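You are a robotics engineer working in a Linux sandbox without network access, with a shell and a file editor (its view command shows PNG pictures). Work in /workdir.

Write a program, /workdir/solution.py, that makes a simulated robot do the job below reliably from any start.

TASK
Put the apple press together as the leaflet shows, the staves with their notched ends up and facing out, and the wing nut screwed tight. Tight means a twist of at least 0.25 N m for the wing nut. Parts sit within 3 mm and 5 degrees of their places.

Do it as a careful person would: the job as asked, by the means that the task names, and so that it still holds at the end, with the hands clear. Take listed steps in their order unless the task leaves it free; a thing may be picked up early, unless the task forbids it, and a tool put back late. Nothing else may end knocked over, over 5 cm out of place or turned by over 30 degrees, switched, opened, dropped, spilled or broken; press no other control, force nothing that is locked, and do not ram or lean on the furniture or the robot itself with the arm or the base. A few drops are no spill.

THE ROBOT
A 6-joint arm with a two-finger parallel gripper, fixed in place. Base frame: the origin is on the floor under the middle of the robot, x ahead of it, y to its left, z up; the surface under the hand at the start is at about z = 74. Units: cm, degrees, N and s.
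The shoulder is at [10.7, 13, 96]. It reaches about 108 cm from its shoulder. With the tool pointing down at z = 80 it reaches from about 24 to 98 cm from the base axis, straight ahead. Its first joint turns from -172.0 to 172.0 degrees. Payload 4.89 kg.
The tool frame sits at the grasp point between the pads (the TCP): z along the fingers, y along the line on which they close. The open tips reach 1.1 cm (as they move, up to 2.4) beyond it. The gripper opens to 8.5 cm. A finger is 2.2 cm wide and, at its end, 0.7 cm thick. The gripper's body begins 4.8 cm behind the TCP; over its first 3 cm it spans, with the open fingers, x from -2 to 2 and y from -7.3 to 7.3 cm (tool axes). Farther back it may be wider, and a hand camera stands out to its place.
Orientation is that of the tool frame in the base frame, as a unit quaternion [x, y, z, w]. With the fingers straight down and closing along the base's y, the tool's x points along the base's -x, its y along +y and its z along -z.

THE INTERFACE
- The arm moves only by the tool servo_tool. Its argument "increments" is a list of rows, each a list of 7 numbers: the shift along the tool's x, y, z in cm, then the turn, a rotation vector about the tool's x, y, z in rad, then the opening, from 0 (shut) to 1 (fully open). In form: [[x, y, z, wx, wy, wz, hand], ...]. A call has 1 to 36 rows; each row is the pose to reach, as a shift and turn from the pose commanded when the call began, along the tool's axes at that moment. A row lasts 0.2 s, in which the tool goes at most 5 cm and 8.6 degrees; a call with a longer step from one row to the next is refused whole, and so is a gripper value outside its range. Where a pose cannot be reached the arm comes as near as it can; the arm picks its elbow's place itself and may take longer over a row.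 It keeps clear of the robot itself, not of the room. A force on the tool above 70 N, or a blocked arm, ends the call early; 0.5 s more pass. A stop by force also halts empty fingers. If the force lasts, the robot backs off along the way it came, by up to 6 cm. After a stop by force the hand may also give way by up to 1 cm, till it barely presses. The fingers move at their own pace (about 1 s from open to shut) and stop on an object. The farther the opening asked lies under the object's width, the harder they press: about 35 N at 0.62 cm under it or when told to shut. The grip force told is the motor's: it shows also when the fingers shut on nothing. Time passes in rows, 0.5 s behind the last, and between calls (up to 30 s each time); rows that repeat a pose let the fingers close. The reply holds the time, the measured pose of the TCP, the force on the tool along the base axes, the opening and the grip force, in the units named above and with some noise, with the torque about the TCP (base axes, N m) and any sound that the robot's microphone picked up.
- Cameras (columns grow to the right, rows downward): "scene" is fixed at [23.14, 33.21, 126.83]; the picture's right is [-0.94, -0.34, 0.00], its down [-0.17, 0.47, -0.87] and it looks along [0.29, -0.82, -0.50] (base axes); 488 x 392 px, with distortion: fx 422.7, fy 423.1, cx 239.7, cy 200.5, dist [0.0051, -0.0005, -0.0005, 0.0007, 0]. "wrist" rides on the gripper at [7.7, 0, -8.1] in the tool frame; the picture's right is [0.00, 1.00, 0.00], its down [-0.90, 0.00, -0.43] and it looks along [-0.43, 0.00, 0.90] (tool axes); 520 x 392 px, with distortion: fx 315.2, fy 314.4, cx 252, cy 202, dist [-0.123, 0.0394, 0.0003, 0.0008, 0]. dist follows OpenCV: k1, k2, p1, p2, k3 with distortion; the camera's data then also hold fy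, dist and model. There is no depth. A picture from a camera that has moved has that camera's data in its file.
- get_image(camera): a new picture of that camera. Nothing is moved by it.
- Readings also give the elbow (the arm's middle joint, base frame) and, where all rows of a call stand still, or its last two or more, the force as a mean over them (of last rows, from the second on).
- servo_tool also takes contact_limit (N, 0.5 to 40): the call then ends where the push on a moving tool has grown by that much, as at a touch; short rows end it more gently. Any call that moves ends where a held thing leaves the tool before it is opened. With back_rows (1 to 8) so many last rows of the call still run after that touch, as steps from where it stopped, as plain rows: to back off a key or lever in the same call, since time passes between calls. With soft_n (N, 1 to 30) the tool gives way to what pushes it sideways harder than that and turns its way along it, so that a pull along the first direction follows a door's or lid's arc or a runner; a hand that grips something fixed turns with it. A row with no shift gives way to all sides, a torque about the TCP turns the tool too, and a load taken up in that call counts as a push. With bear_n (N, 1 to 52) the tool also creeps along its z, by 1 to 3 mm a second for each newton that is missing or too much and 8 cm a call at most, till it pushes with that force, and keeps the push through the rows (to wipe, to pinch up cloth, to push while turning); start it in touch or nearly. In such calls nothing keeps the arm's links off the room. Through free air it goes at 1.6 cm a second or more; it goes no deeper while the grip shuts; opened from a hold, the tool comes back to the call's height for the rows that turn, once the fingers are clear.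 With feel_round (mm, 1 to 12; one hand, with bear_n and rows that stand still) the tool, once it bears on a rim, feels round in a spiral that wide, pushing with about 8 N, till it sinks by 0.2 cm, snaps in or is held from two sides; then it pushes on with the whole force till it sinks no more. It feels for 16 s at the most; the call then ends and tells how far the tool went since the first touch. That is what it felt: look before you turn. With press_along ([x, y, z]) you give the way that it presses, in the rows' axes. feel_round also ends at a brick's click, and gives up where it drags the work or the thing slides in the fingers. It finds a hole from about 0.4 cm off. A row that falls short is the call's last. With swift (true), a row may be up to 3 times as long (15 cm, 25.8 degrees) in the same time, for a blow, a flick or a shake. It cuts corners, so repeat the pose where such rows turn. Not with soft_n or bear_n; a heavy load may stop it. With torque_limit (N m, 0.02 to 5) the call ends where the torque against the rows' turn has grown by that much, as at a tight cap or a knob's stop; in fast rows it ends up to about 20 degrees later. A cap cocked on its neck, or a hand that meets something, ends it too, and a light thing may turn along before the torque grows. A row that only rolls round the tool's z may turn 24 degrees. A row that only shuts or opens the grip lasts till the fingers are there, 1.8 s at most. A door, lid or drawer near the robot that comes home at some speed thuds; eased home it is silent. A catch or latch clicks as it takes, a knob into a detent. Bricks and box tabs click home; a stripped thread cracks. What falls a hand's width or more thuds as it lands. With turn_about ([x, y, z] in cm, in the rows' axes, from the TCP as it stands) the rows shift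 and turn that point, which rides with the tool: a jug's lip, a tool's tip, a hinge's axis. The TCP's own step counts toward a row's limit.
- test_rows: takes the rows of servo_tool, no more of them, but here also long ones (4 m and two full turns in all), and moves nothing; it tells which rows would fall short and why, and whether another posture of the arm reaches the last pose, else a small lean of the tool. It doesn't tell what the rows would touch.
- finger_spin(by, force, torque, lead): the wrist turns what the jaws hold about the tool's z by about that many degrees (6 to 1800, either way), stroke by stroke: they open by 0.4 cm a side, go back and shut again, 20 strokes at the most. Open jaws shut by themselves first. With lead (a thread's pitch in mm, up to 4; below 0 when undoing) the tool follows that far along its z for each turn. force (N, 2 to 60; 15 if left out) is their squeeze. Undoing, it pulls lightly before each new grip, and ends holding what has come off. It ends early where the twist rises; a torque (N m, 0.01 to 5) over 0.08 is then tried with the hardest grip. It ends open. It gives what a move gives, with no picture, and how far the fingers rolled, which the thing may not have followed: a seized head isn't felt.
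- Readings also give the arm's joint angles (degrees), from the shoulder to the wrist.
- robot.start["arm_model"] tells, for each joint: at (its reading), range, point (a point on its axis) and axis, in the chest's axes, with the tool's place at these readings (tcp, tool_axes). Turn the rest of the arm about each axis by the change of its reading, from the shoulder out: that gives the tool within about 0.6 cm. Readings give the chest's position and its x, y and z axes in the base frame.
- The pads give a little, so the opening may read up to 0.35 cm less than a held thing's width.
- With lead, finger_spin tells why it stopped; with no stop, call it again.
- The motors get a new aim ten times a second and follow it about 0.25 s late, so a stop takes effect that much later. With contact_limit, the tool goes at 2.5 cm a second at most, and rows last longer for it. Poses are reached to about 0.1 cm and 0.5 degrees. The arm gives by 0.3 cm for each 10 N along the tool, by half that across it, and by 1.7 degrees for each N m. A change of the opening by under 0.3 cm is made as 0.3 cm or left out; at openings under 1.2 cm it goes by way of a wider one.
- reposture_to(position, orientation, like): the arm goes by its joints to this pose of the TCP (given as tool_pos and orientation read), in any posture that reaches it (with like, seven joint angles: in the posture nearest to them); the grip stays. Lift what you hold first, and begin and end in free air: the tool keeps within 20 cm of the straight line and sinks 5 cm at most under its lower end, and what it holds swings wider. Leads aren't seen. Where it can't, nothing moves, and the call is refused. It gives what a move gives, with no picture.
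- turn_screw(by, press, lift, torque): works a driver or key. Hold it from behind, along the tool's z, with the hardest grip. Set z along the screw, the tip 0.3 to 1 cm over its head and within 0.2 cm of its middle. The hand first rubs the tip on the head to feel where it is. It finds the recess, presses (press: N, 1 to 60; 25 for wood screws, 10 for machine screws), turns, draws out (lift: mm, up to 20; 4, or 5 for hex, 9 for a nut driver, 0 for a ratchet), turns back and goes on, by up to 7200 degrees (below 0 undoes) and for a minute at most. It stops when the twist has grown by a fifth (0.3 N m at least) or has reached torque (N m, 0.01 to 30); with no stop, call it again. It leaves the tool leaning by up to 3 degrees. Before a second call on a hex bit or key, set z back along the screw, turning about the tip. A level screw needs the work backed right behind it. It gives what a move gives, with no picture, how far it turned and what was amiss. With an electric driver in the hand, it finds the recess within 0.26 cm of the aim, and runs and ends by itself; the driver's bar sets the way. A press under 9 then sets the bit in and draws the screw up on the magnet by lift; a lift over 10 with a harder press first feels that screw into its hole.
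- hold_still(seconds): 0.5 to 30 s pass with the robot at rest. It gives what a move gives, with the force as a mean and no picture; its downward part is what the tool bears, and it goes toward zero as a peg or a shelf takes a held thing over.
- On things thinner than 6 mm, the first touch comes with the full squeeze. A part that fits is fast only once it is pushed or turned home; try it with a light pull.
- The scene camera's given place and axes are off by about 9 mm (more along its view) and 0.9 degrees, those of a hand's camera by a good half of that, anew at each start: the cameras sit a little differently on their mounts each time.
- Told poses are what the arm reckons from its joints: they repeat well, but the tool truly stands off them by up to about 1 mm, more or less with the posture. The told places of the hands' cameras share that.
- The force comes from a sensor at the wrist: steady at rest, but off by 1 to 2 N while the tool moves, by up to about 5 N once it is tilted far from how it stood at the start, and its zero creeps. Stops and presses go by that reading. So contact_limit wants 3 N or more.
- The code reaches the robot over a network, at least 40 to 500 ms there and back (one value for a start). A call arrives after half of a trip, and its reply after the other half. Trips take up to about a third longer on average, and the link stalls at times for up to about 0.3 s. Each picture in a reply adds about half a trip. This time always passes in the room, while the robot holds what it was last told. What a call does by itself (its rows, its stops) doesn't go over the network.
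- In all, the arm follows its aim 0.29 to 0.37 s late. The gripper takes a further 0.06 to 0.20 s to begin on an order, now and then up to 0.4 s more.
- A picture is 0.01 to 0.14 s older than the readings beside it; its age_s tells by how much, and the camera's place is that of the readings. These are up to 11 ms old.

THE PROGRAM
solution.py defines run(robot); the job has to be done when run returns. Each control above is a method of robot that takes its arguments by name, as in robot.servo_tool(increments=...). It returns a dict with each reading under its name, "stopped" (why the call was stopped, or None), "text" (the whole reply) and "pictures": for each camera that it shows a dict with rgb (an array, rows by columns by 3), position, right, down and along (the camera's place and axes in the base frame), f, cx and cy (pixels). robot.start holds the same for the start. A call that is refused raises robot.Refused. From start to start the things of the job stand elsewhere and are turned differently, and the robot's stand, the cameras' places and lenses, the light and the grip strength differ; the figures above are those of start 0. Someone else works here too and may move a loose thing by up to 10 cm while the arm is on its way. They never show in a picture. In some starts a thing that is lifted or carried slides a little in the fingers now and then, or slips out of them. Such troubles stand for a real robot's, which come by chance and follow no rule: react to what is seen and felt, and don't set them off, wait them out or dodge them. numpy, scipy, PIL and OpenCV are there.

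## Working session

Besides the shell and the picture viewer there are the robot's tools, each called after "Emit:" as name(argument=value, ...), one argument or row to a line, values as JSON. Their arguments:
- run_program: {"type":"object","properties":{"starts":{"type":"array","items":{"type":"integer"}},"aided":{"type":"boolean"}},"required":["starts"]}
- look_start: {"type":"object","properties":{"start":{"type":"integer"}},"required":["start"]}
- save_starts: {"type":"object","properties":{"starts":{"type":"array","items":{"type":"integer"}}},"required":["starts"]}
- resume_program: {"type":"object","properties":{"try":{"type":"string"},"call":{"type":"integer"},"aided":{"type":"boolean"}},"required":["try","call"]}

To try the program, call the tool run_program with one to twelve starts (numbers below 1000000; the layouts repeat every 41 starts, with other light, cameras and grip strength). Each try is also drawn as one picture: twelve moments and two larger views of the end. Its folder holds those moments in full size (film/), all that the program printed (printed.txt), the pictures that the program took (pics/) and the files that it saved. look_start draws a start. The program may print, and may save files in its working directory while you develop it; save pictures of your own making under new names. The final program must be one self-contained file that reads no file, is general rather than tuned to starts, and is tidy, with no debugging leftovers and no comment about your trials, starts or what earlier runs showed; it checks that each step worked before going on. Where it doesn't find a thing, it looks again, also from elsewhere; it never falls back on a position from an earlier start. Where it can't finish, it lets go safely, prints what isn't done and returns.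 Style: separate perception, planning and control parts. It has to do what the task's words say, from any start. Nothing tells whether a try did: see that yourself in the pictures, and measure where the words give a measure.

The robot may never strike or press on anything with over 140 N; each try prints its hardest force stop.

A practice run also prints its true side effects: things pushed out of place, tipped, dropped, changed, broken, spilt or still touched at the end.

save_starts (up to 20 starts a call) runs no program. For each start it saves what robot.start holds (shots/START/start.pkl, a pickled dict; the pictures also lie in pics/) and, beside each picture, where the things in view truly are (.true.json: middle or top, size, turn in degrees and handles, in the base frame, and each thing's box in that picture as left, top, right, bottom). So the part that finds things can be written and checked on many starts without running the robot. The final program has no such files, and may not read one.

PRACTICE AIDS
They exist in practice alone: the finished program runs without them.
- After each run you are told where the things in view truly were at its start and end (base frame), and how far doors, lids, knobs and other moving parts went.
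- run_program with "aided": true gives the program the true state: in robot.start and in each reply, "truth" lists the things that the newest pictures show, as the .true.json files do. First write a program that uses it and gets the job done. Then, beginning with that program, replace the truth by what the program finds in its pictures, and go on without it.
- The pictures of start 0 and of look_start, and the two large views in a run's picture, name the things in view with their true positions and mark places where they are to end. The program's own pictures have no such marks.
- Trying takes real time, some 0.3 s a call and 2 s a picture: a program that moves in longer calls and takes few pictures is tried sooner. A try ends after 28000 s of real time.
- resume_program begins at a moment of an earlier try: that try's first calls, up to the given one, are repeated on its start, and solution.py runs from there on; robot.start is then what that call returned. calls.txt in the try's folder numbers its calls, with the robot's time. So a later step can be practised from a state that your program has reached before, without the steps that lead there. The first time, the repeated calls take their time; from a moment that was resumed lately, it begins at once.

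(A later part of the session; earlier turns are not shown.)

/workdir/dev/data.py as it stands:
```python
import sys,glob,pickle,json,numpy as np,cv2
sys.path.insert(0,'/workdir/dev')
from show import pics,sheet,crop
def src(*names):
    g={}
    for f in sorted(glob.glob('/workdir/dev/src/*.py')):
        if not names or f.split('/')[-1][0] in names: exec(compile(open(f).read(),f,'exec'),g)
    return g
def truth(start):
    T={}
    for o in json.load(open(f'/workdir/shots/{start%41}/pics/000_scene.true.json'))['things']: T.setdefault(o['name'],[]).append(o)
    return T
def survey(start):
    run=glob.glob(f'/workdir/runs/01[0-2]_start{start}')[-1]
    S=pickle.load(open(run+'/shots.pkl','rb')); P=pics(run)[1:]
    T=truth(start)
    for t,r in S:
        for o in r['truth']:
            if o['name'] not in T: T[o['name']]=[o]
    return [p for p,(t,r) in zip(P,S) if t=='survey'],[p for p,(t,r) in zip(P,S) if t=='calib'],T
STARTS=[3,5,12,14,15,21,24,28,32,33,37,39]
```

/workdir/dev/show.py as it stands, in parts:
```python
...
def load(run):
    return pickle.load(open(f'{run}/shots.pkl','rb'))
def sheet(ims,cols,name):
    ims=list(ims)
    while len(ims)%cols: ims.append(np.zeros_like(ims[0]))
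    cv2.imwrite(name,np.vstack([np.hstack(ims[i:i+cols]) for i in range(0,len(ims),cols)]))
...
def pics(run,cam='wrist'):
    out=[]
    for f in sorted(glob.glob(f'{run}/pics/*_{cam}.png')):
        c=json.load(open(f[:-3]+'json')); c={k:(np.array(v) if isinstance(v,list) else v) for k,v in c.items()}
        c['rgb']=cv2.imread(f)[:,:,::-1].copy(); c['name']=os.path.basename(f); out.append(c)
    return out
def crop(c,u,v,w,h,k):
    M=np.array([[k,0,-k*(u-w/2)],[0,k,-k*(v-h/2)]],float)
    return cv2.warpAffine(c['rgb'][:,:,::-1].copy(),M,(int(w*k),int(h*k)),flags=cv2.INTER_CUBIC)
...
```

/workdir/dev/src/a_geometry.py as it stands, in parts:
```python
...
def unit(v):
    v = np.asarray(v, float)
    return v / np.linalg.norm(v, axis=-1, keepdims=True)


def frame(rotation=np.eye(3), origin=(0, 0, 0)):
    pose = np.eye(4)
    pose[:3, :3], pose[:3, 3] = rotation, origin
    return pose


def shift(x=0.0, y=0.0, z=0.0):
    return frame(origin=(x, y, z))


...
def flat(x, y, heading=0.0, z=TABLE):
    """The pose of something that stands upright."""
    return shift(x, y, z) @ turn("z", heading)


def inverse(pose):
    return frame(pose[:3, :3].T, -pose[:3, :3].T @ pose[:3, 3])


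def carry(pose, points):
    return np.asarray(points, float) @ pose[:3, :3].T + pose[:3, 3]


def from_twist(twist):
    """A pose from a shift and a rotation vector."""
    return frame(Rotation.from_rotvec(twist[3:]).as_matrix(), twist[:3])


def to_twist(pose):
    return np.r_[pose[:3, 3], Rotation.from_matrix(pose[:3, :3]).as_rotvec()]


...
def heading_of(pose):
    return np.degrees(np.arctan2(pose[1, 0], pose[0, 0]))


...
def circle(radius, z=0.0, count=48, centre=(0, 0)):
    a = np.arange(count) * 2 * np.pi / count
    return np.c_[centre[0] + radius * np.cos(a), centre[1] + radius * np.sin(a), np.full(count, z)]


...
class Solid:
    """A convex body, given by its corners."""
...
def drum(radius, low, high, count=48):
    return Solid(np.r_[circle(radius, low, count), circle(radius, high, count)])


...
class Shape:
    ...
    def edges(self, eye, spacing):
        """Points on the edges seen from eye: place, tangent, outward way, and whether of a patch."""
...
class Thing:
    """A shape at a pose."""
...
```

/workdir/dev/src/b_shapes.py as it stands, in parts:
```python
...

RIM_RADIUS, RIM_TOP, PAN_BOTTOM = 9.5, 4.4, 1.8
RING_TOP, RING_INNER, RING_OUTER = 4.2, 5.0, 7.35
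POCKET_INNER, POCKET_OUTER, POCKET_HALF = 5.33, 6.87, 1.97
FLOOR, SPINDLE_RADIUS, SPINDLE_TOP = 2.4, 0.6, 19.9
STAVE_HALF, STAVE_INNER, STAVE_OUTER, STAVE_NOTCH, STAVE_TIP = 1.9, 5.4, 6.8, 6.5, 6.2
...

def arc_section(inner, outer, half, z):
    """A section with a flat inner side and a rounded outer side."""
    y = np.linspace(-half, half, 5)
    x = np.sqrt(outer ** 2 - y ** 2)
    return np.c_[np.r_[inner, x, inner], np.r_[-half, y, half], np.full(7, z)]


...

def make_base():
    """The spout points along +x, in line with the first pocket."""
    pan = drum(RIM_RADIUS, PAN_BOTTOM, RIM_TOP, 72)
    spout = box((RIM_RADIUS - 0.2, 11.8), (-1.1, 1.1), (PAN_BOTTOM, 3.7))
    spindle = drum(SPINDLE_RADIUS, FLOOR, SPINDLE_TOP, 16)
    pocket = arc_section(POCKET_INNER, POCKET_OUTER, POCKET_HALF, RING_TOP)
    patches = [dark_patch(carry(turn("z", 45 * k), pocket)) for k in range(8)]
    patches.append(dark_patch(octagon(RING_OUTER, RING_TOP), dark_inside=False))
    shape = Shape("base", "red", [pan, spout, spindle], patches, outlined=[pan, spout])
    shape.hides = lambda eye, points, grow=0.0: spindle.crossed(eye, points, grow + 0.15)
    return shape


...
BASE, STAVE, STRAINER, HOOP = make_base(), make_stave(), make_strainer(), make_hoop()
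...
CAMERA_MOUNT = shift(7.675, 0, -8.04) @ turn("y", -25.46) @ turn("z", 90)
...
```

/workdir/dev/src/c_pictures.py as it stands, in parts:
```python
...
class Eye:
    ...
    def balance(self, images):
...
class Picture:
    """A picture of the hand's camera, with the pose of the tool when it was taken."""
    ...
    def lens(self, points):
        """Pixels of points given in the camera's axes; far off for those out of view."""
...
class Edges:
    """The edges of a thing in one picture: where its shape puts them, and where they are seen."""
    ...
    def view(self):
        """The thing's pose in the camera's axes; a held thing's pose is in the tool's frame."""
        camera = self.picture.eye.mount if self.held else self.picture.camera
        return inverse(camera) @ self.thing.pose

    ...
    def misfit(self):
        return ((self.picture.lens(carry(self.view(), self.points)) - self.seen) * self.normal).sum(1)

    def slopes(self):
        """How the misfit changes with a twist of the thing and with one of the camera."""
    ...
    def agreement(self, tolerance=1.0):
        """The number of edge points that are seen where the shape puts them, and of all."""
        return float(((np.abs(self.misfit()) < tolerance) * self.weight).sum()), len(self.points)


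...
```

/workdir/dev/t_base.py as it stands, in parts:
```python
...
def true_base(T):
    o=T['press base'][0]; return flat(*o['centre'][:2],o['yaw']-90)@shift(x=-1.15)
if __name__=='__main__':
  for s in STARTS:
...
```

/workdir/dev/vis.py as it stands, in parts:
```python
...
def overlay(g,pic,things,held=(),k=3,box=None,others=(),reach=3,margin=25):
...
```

View /workdir/v/a.png

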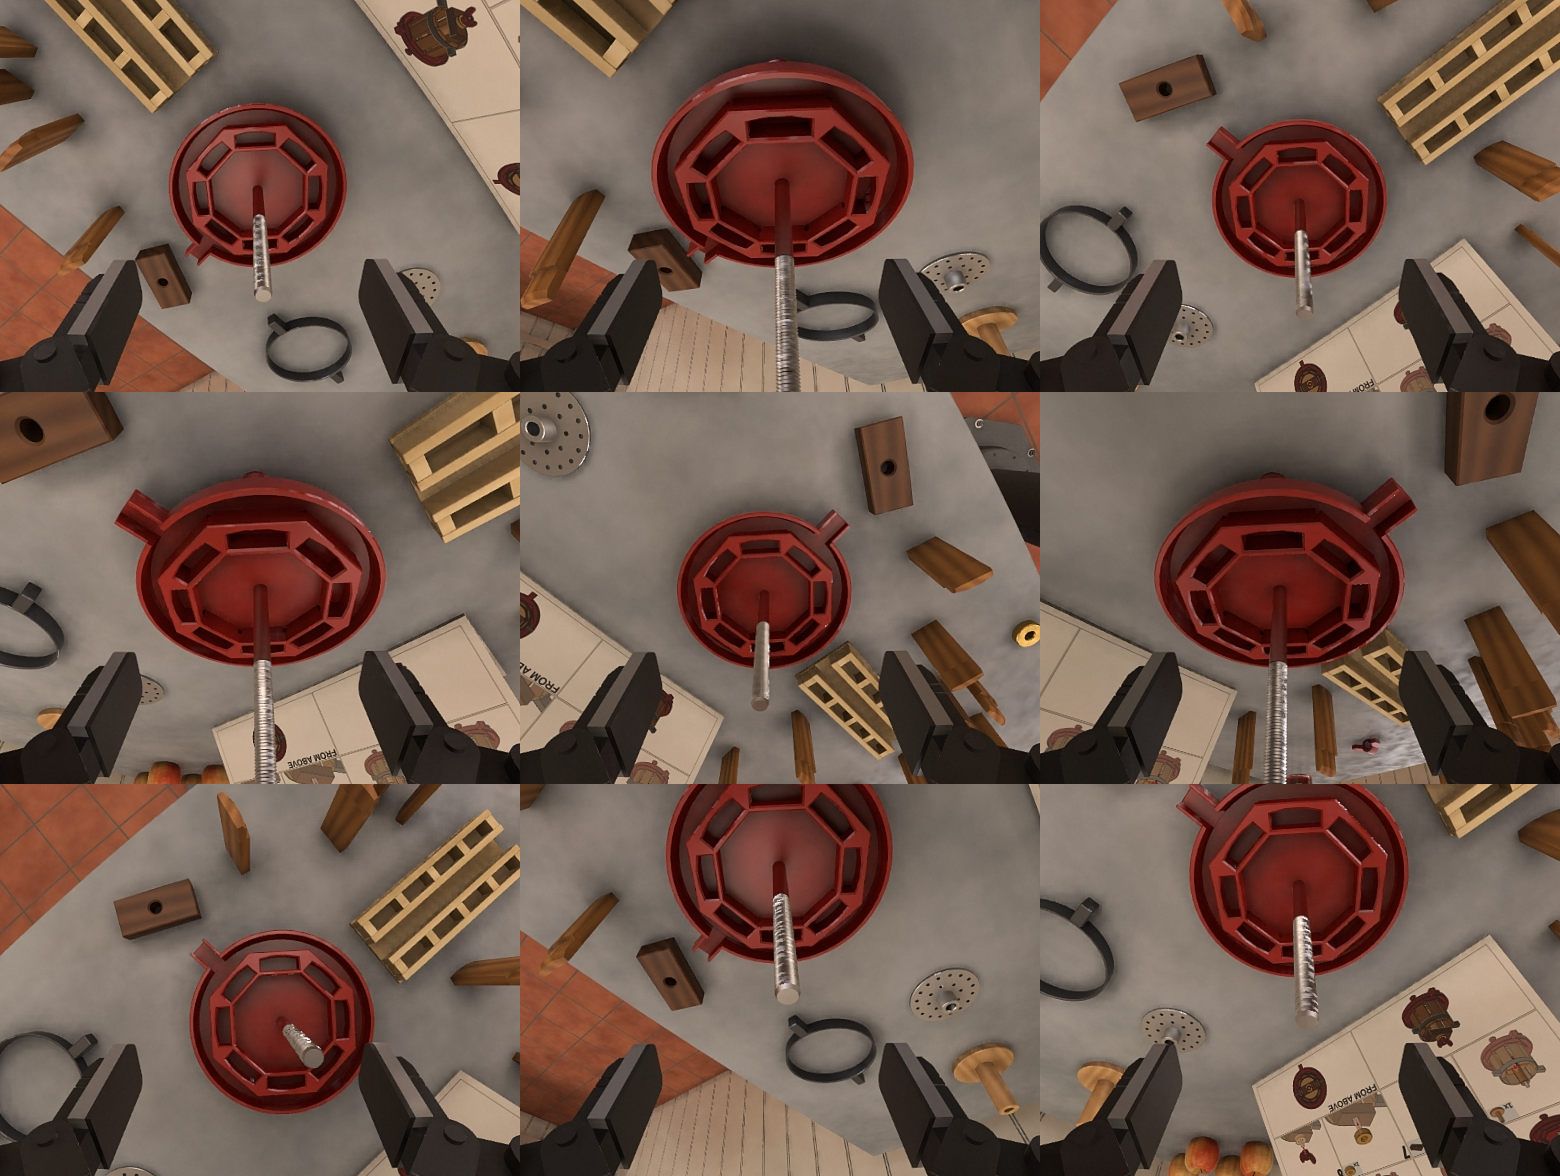

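View /workdir/v/b.png

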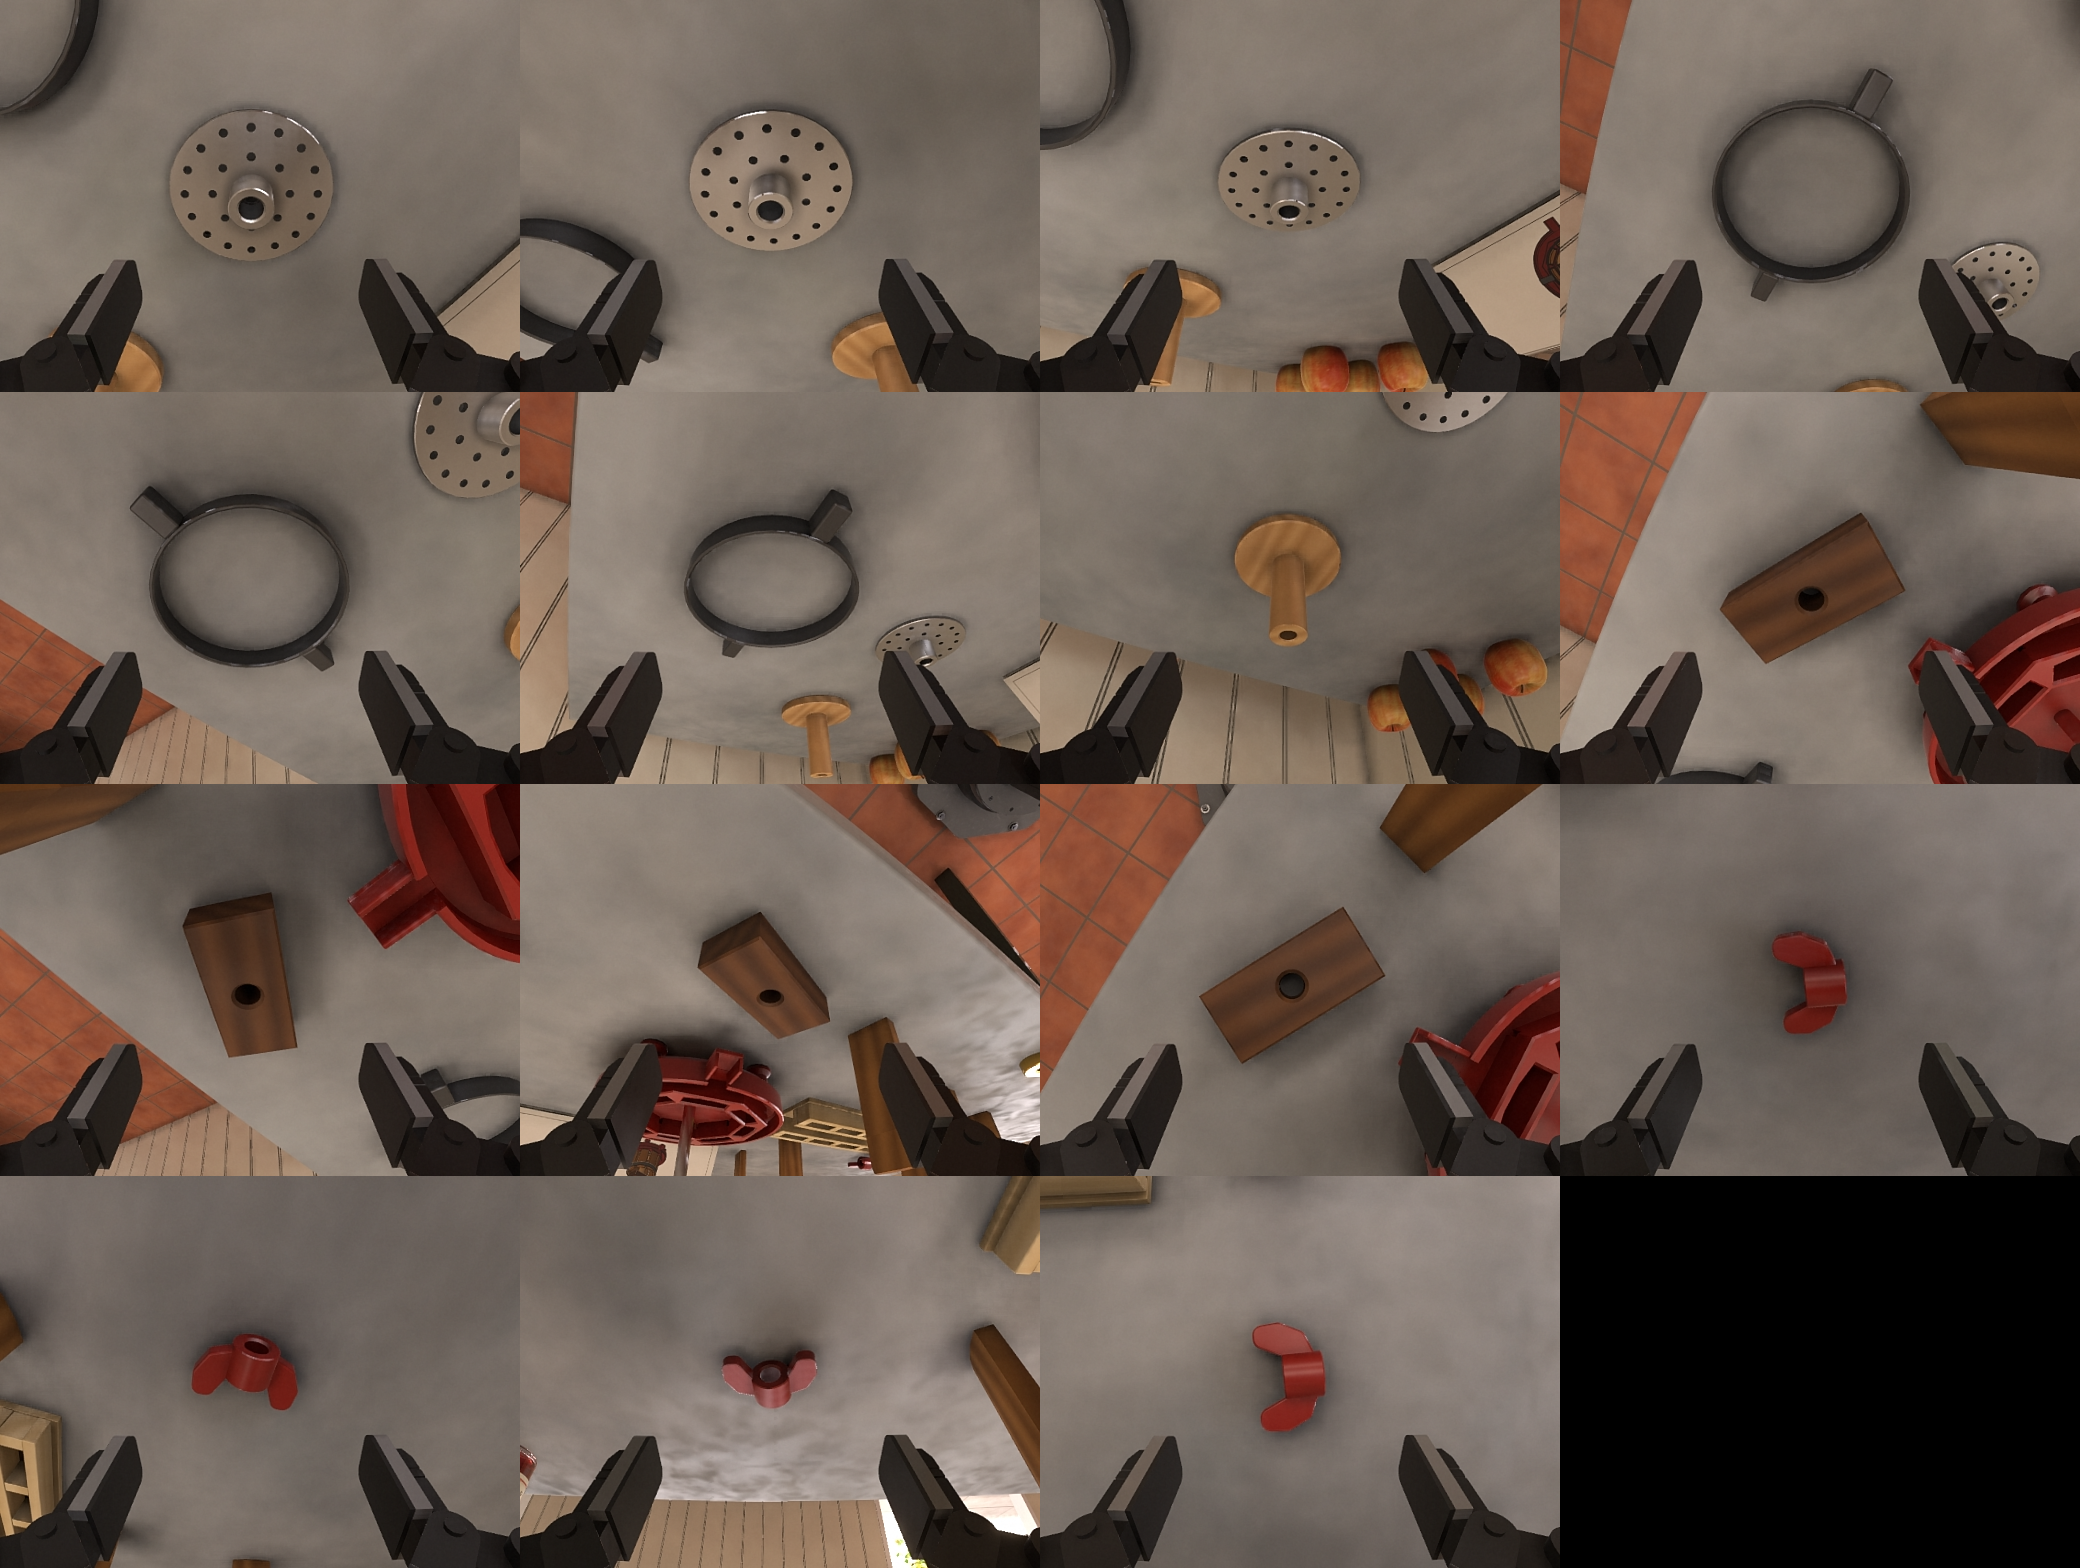

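```bash
cd /workdir/dev; cat > t_dims.py <<'EOF'
from data import *; from vis import *
from scipy.spatial import cKDTree
g=src(); globals().update(g)
np.set_printoptions(precision=3,suppress=True,linewidth=170)
def true_base(T):
    o=T['press base'][0]; return flat(*o['centre'][:2],o['yaw']-90)@shift(x=-1.15)
def paramfit(make,names,sets,play=STANDING,reaches=(5,4,3,2,2,2),calib=True,get=None,put=None,prior=0.5):
    """sets: list of (thing, pictures)"""
    get=get or (lambda n:g[n]); put=put or (lambda n,v:g.__setitem__(n,v))
    n=len(names); p0=np.array([get(k) for k in names]); pri=[t.pose.copy() for t,_ in sets]
    for reach in reaches:
        shape=g[make](); alts=[]
        for k in names:
            put(k,get(k)+0.02); alts.append(g[make]()); put(k,get(k)-0.02)
        N=np.zeros((n+12*len(sets),)*2); r=np.zeros(len(N)); N[:n,:n]=np.eye(n)/prior**2; r[:n]=(np.array([get(k) for k in names])-p0)/prior**2
        good=tot=0
        for i,(t,P) in enumerate(sets):
            t.shape=shape; idx=np.r_[np.arange(n),n+12*i+np.arange(12)]
            f=1/np.r_[play,MOUNT_PLAY if calib else np.full(6,1e-6)]**2
            off=np.r_[to_twist(inverse(pri[i])@t.pose),to_twist(inverse(CAMERA_MOUNT)@P[0].eye.mount)*calib]
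            N[idx[n:],idx[n:]]+=f; r[idx[n:]]+=f*off
            for p in P:
                e=Edges(p,t,reach)
                if not len(e.points): continue
                v=e.view(); eye=inverse(v)[:3,3]; at=p.lens(carry(v,e.points)); J=[]
                for a in alts:
                    q,tan,_,_=a.edges(eye,0.05); d,j=cKDTree(q).query(e.points)
                    tt=unit(tan[j]); qq=q[j]+tt*((e.points-q[j])*tt).sum(1)[:,None]
                    J.append(np.where(d<0.07,((p.lens(carry(v,qq))-at)*e.normal).sum(1)/0.02,0))
                J=np.c_[np.array(J).T,np.hstack(e.slopes())]; m=e.misfit(); w=e.weight/(1+(m/(0.4*reach))**2)**2
                N[np.ix_(idx,idx)]+=J.T@(J*w[:,None]); r[idx]+=J.T@(m*w); a,b=e.agreement(); good+=a; tot+=b
        c=-np.linalg.solve(N,r)
        for k,d in zip(names,c): put(k,get(k)+d)
        for i,(t,P) in enumerate(sets):
            t.pose=t.pose@from_twist(c[n+12*i:n+12*i+6])
            if calib: P[0].eye.mount=P[0].eye.mount@from_twist(c[n+12*i+6:n+12*i+12])
        print(round(good/tot,3),np.array([get(k) for k in names]))
    sd=np.sqrt(np.diag(np.linalg.inv(N)))[:n]
    print(', '.join(f'{k}={get(k):.3f}±{s:.3f}' for k,s in zip(names,sd)))
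    for t,_ in sets: t.shape=g[make]()
def setof(run,start,sel=None,opening=8.5):
    P=pics('/workdir/runs/'+run)[1:]; eye=Eye(); eye.balance([p['rgb'] for p in P])
    P=[Picture(p,eye,opening) for p in P]
    return P if sel is None else [P[i] for i in sel]
if __name__=='__main__':
    sets=[]
    P=setof('005_start7',7); b=Thing(BASE,true_base(truth(7))); fit(b,P,reaches=(12,8,5,3),calibrate=True); sets.append((b,P))
    for s in STARTS[:6]:
        P,C,T=survey(s); eye=Eye(); eye.balance([p['rgb'] for p in P]); C=[Picture(c,eye,8.5) for c in C]
        b=Thing(BASE,true_base(T)); fit(b,C,reaches=(12,8,5,3),calibrate=True); sets.append((b,C))
    paramfit('make_base',['RIM_TOP','PAN_BOTTOM','RING_TOP','RING_OUTER','POCKET_INNER','POCKET_OUTER','POCKET_HALF'],sets,reaches=(5,4,3,3,2,2,2,2))
    for b,P in sets:
        m=to_twist(inverse(CAMERA_MOUNT)@P[0].eye.mount); print(m[:3],np.degrees(m[3:]))
    b,P=sets[0]; print(b.pose[:3,3],true_base(truth(7))[:3,3])
    sheet([overlay(g,P[i],[b],k=5) for i in (3,6)],2,'/workdir/v/a.png')
EOF
time python3 t_dims.py
```

```text
0.711 [4.104 2.433 4.332 7.294 5.34  6.848 1.959]
0.887 [4.08  2.591 4.36  7.285 5.344 6.842 1.954]
0.903 [4.083 2.712 4.378 7.279 5.345 6.833 1.949]
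0.902 [4.081 2.801 4.385 7.276 5.344 6.828 1.947]
0.907 [4.089 2.855 4.398 7.273 5.345 6.819 1.943]
0.902 [4.09  2.882 4.402 7.272 5.345 6.814 1.94 ]
0.899 [4.09  2.897 4.403 7.271 5.346 6.812 1.938]
0.897 [4.09  2.905 4.403 7.271 5.346 6.81  1.937]
RIM_TOP=4.090±0.015, PAN_BOTTOM=2.905±0.020, RING_TOP=4.403±0.014, RING_OUTER=7.271±0.003, POCKET_INNER=5.346±0.003, POCKET_OUTER=6.810±0.003, POCKET_HALF=1.937±0.003
[ 0.057  0.131 -0.194] [-0.073  0.218  0.328]
[ 0.316  0.469 -0.454] [ 0.155  0.254 -0.201]
[-0.311  0.212 -1.133] [ 1.114 -0.489  0.239]
[0.241 0.269 0.115] [ 0.193  0.17  -0.532]
[-0.073  0.301  0.801] [ 1.081  0.002 -0.234]
[-0.089  0.468 -1.208] [ 0.729  0.    -0.218]
[-0.058 -0.261  1.234] [-0.288 -0.366  0.098]
[ 54.483 -41.949  74.233] [ 54.539 -41.94   74.   ]
real	0m7.903s
user	0m7.854s
sys	0m0.184s
```

View /workdir/v/a.png

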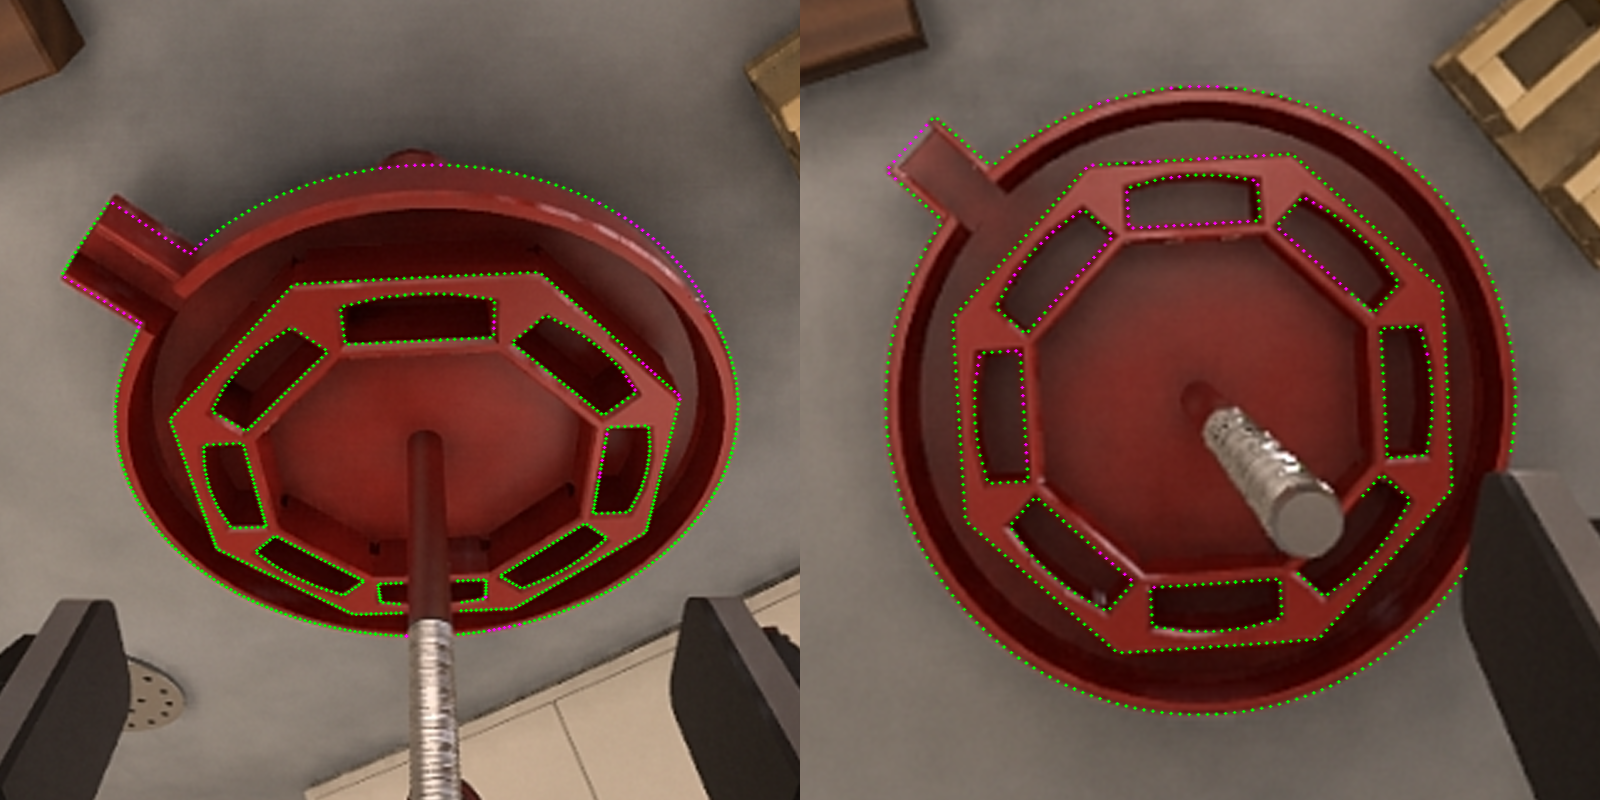

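```bash
cd /workdir/dev; python3 - <<'EOF'
import re
s=open('src/b_shapes.py').read()
s=s.replace("""RIM_RADIUS, RIM_TOP, PAN_BOTTOM = 9.5, 4.4, 1.8
RING_TOP, RING_INNER, RING_OUTER = 4.2, 5.0, 7.35
POCKET_INNER, POCKET_OUTER, POCKET_HALF = 5.33, 6.87, 1.97
""","""RIM_RADIUS, RIM_TOP, RIM_UNDER, PAN_RADIUS, PAN_BOTTOM = 9.5, 4.3, 3.8, 9.1, 2.3
SPOUT_END, SPOUT_HALF, SPOUT_BOTTOM, SPOUT_TOP = 11.8, 1.15, 2.4, 3.9
RING_TOP, RING_INNER, RING_OUTER = 4.6, 5.0, 7.27
POCKET_INNER, POCKET_OUTER, POCKET_HALF, BULGE = 5.345, 6.81, 1.94, 0.28
""")
s=s.replace("""def arc_section(inner, outer, half, z):
    \"\"\"A section with a flat inner side and a rounded outer side.\"\"\"
    y = np.linspace(-half, half, 5)
    x = np.sqrt(outer ** 2 - y ** 2)
""","""def arc_section(inner, outer, half, z):
    \"\"\"A section with a flat inner side and a rounded outer side.\"\"\"
    y = np.linspace(-half, half, 7)
    x = outer - BULGE * (y / half) ** 2
""").replace("np.full(7, z)]","np.full(9, z)]")
s=s.replace("""    pan = drum(RIM_RADIUS, PAN_BOTTOM, RIM_TOP, 72)
    spout = box((RIM_RADIUS - 0.2, 11.8), (-1.1, 1.1), (PAN_BOTTOM, 3.7))
""","""    pan = Solid(np.r_[circle(PAN_RADIUS, PAN_BOTTOM, 72), circle(RIM_RADIUS, RIM_UNDER, 72), circle(RIM_RADIUS, RIM_TOP, 72)])
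    spout = box((PAN_RADIUS - 0.2, SPOUT_END), (-SPOUT_HALF, SPOUT_HALF), (SPOUT_BOTTOM, SPOUT_TOP))
""")
open('src/b_shapes.py','w').write(s)
s=open('t_dims.py').read()
s=s.replace("    paramfit('make_base',['RIM_TOP','PAN_BOTTOM','RING_TOP','RING_OUTER','POCKET_INNER','POCKET_OUTER','POCKET_HALF'],sets,reaches=(5,4,3,3,2,2,2,2))",
"""    for b,_ in sets: b.pose=flat(*b.pose[:2,3],heading_of(b.pose))
    paramfit('make_base','RIM_RADIUS RIM_TOP RIM_UNDER PAN_RADIUS PAN_BOTTOM SPOUT_END SPOUT_HALF SPOUT_BOTTOM SPOUT_TOP RING_TOP RING_OUTER POCKET_INNER POCKET_OUTER POCKET_HALF BULGE'.split(),sets,reaches=(5,4,3,3,2,2,2,2),play=np.array([3,3,1e-3,1e-4,1e-4,.5]))""")
open('t_dims.py','w').write(s)
EOF
time python3 t_dims.py
```

```text
0.874 [ 9.472  4.29   4.     9.106  2.138 11.72   1.091  2.589  4.031  4.594  7.255  5.327  6.806  1.944  0.274]
0.925 [ 9.476  4.283  4.326  9.134  2.203 11.719  1.086  2.607  4.059  4.594  7.254  5.327  6.806  1.945  0.271]
0.931 [ 9.475  4.374  4.302  9.148  2.255 11.721  1.084  2.613  4.078  4.599  7.254  5.328  6.8    1.943  0.268]
0.924 [ 9.473  4.313  4.381  9.152  2.272 11.72   1.083  2.616  4.084  4.603  7.253  5.328  6.798  1.941  0.268]
0.93 [ 9.475  4.389  4.326  9.162  2.301 11.724  1.083  2.622  4.097  4.607  7.254  5.331  6.793  1.939  0.267]
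0.923 [ 9.477  4.328  4.39   9.17   2.322 11.726  1.083  2.621  4.101  4.608  7.255  5.333  6.791  1.937  0.268]
0.92 [ 9.477  4.394  4.329  9.171  2.323 11.727  1.083  2.622  4.103  4.609  7.255  5.334  6.79   1.936  0.269]
0.918 [ 9.477  4.33   4.39   9.171  2.325 11.727  1.083  2.622  4.104  4.609  7.255  5.335  6.79   1.936  0.271]
RIM_RADIUS=9.477±0.006, RIM_TOP=4.330±0.012, RIM_UNDER=4.390±0.059, PAN_RADIUS=9.171±0.017, PAN_BOTTOM=2.325±0.049, SPOUT_END=11.727±0.009, SPOUT_HALF=1.083±0.008, SPOUT_BOTTOM=2.622±0.027, SPOUT_TOP=4.104±0.022, RING_TOP=4.609±0.010, RING_OUTER=7.255±0.004, POCKET_INNER=5.335±0.004, POCKET_OUTER=6.790±0.005, POCKET_HALF=1.936±0.003, BULGE=0.271±0.008
[ 0.063  0.107 -0.121] [-0.088  0.204  0.318]
[ 0.316  0.477 -0.442] [ 0.107  0.249 -0.112]
[-0.393  0.184 -1.115] [ 0.996 -0.366  0.297]
[0.174 0.337 0.049] [ 0.171  0.271 -0.442]
[-0.173  0.369  0.794] [ 1.096  0.159 -0.21 ]
[-0.07   0.513 -1.26 ] [ 0.678 -0.037 -0.025]
[-0.091 -0.107  1.242] [-0.087 -0.31   0.056]
[ 54.472 -41.948  74.   ] [ 54.539 -41.94   74.   ]
real	0m11.376s
user	0m11.447s
sys	0m0.132s
```

```bash
cd /workdir/dev; python3 - <<'EOF'
s=open('src/b_shapes.py').read()
s=s.replace("""RIM_RADIUS, RIM_TOP, RIM_UNDER, PAN_RADIUS, PAN_BOTTOM = 9.5, 4.3, 3.8, 9.1, 2.3
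SPOUT_END, SPOUT_HALF, SPOUT_BOTTOM, SPOUT_TOP = 11.8, 1.15, 2.4, 3.9
RING_TOP, RING_INNER, RING_OUTER = 4.6, 5.0, 7.27
POCKET_INNER, POCKET_OUTER, POCKET_HALF, BULGE = 5.345, 6.81, 1.94, 0.28
""","""RIM_RADIUS, RIM_TOP, PAN_RADIUS, PAN_BOTTOM = 9.48, 4.38, 9.15, 2.27
SPOUT_END, SPOUT_HALF, SPOUT_BOTTOM, SPOUT_TOP = 11.73, 1.08, 2.6, 4.1
RING_TOP, RING_INNER, RING_OUTER = 4.6, 5.0, 7.255
POCKET_INNER, POCKET_OUTER, POCKET_HALF, BULGE = 5.33, 6.8, 1.94, 0.27
""").replace(" circle(RIM_RADIUS, RIM_UNDER, 72),","")
open('src/b_shapes.py','w').write(s)
EOF
cat > t2.py <<'EOF'
from t_dims import *
M=[]
for s in STARTS:
    P,C,T=survey(s); out=[]
    for use in (0,1):
        eye=Eye(); eye.balance([p['rgb'] for p in P]); CC=[Picture(c,eye,8.5) for c in C]; PP=[Picture(c,eye,8.5) for c in P]
        b=Thing(BASE,true_base(T)); pl=np.array([3,3,3e-3,1e-3,1e-3,.5]); q=fit(b,CC,pl,reaches=(12,8,5,3,2,2),calibrate=True)
        if use: q=fit(b,CC+PP,pl,reaches=(3,2,2,2),calibrate=True)
        m=to_twist(inverse(CAMERA_MOUNT)@eye.mount); out+=[*m[:3],*np.degrees(m[3:])]+list(b.pose[:2,3]-true_base(T)[:2,3])
    print(s,round(q,2),np.array(out).round(2)); M.append(out)
print(np.mean(M,0).round(2)); print(np.std(M,0).round(2))
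import pickle
st=pickle.load(open('/workdir/shots/3/start.pkl','rb')); w=st['pictures']['wrist']
tool=frame(Rotation.from_quat(st['orientation']).as_matrix(),st['tool_pos'])
print(inverse(tool)@frame(np.array([w['right'],w['down'],w['along']]).T,w['position'])); print(CAMERA_MOUNT)
EOF
python3 t2.py
```

```text
3 0.94 [ 0.32  0.34 -0.47 -0.13  0.24 -0.1   0.04 -0.05  0.17  0.4  -0.52 -0.02  0.5  -0.53  0.04 -0.05]
5 0.89 [-0.41  0.14 -1.15  0.92 -0.33  0.32  0.06  0.17 -0.41 -0.08 -1.18  0.54 -0.34  0.3   0.06  0.18]
12 0.93 [ 0.21  0.3   0.01  0.11  0.21 -0.35 -0.05 -0.03  0.37  0.15 -0.02 -0.14 -0.06 -0.25 -0.05 -0.03]
14 0.93 [-0.15  0.24  0.76  0.86  0.12 -0.24 -0.11  0.08  0.03  0.25  0.71  0.9  -0.18  0.29 -0.11  0.08]
15 0.92 [-0.06  0.44 -1.29  0.55 -0.05 -0.03 -0.1  -0.06  0.01  0.39 -1.36  0.46 -0.17  0.   -0.1  -0.06]
21 0.87 [-0.11 -0.22  1.21 -0.29 -0.27  0.07  0.1  -0.07 -0.08 -0.29  1.16 -0.45 -0.33  0.    0.09 -0.07]
24 0.9 [ 0.26 -0.27  0.07  0.28 -0.1  -0.49 -0.15  0.01  0.23 -0.32  0.04  0.19 -0.04 -0.52 -0.15  0.  ]
28 0.9 [-0.29  0.24 -0.42  0.84 -0.24  0.22  0.02 -0.   -0.28 -0.04 -0.42  0.37 -0.25  0.3   0.02 -0.  ]
32 0.9 [ 0.61 -0.05  0.51  0.08  0.42 -0.29  0.01 -0.07  0.68  0.03  0.49  0.2   0.3   0.09  0.01 -0.08]
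33 0.9 [ 0.41  0.2   0.89 -0.06  0.53 -0.05 -0.01  0.    0.47 -0.03  0.89 -0.47  0.43  0.25 -0.02 -0.  ]
37 0.89 [-0.07  0.4  -0.03  1.3  -0.46 -0.03  0.02  0.01 -0.24  0.16 -0.03  0.88 -0.18 -0.09  0.02  0.01]
39 0.92 [ 0.04 -0.36 -0.56 -0.37  0.03 -0.18  0.07  0.01  0.   -0.26 -0.57 -0.21  0.08 -0.4   0.08  0.01]
[ 0.06  0.12 -0.04  0.34  0.01 -0.1  -0.01  0.    0.08  0.03 -0.07  0.19 -0.02 -0.05 -0.01 -0.  ]
[0.29 0.26 0.75 0.52 0.29 0.22 0.07 0.07 0.31 0.24 0.75 0.44 0.27 0.3  0.08 0.07]
[[-0.001 -0.903 -0.43   7.68 ]
 [ 1.    -0.001 -0.002 -0.01 ]
 [ 0.001 -0.43   0.903 -8.02 ]
 [ 0.     0.     0.     1.   ]]
[[ 0.    -0.903 -0.43   7.675]
 [ 1.     0.     0.     0.   ]
 [ 0.    -0.43   0.903 -8.04 ]
 [ 0.     0.     0.     1.   ]]
```

```bash
cd /workdir/dev; cat > t3.py <<'EOF'
from t_dims import *
P,C,T=survey(3)
sheet([crop(C[0],130,310,130,130,6),crop(C[0],385,310,130,130,6)],2,'/workdir/v/a.png')
EOF
python3 t3.py
```

```text
(no output)
```

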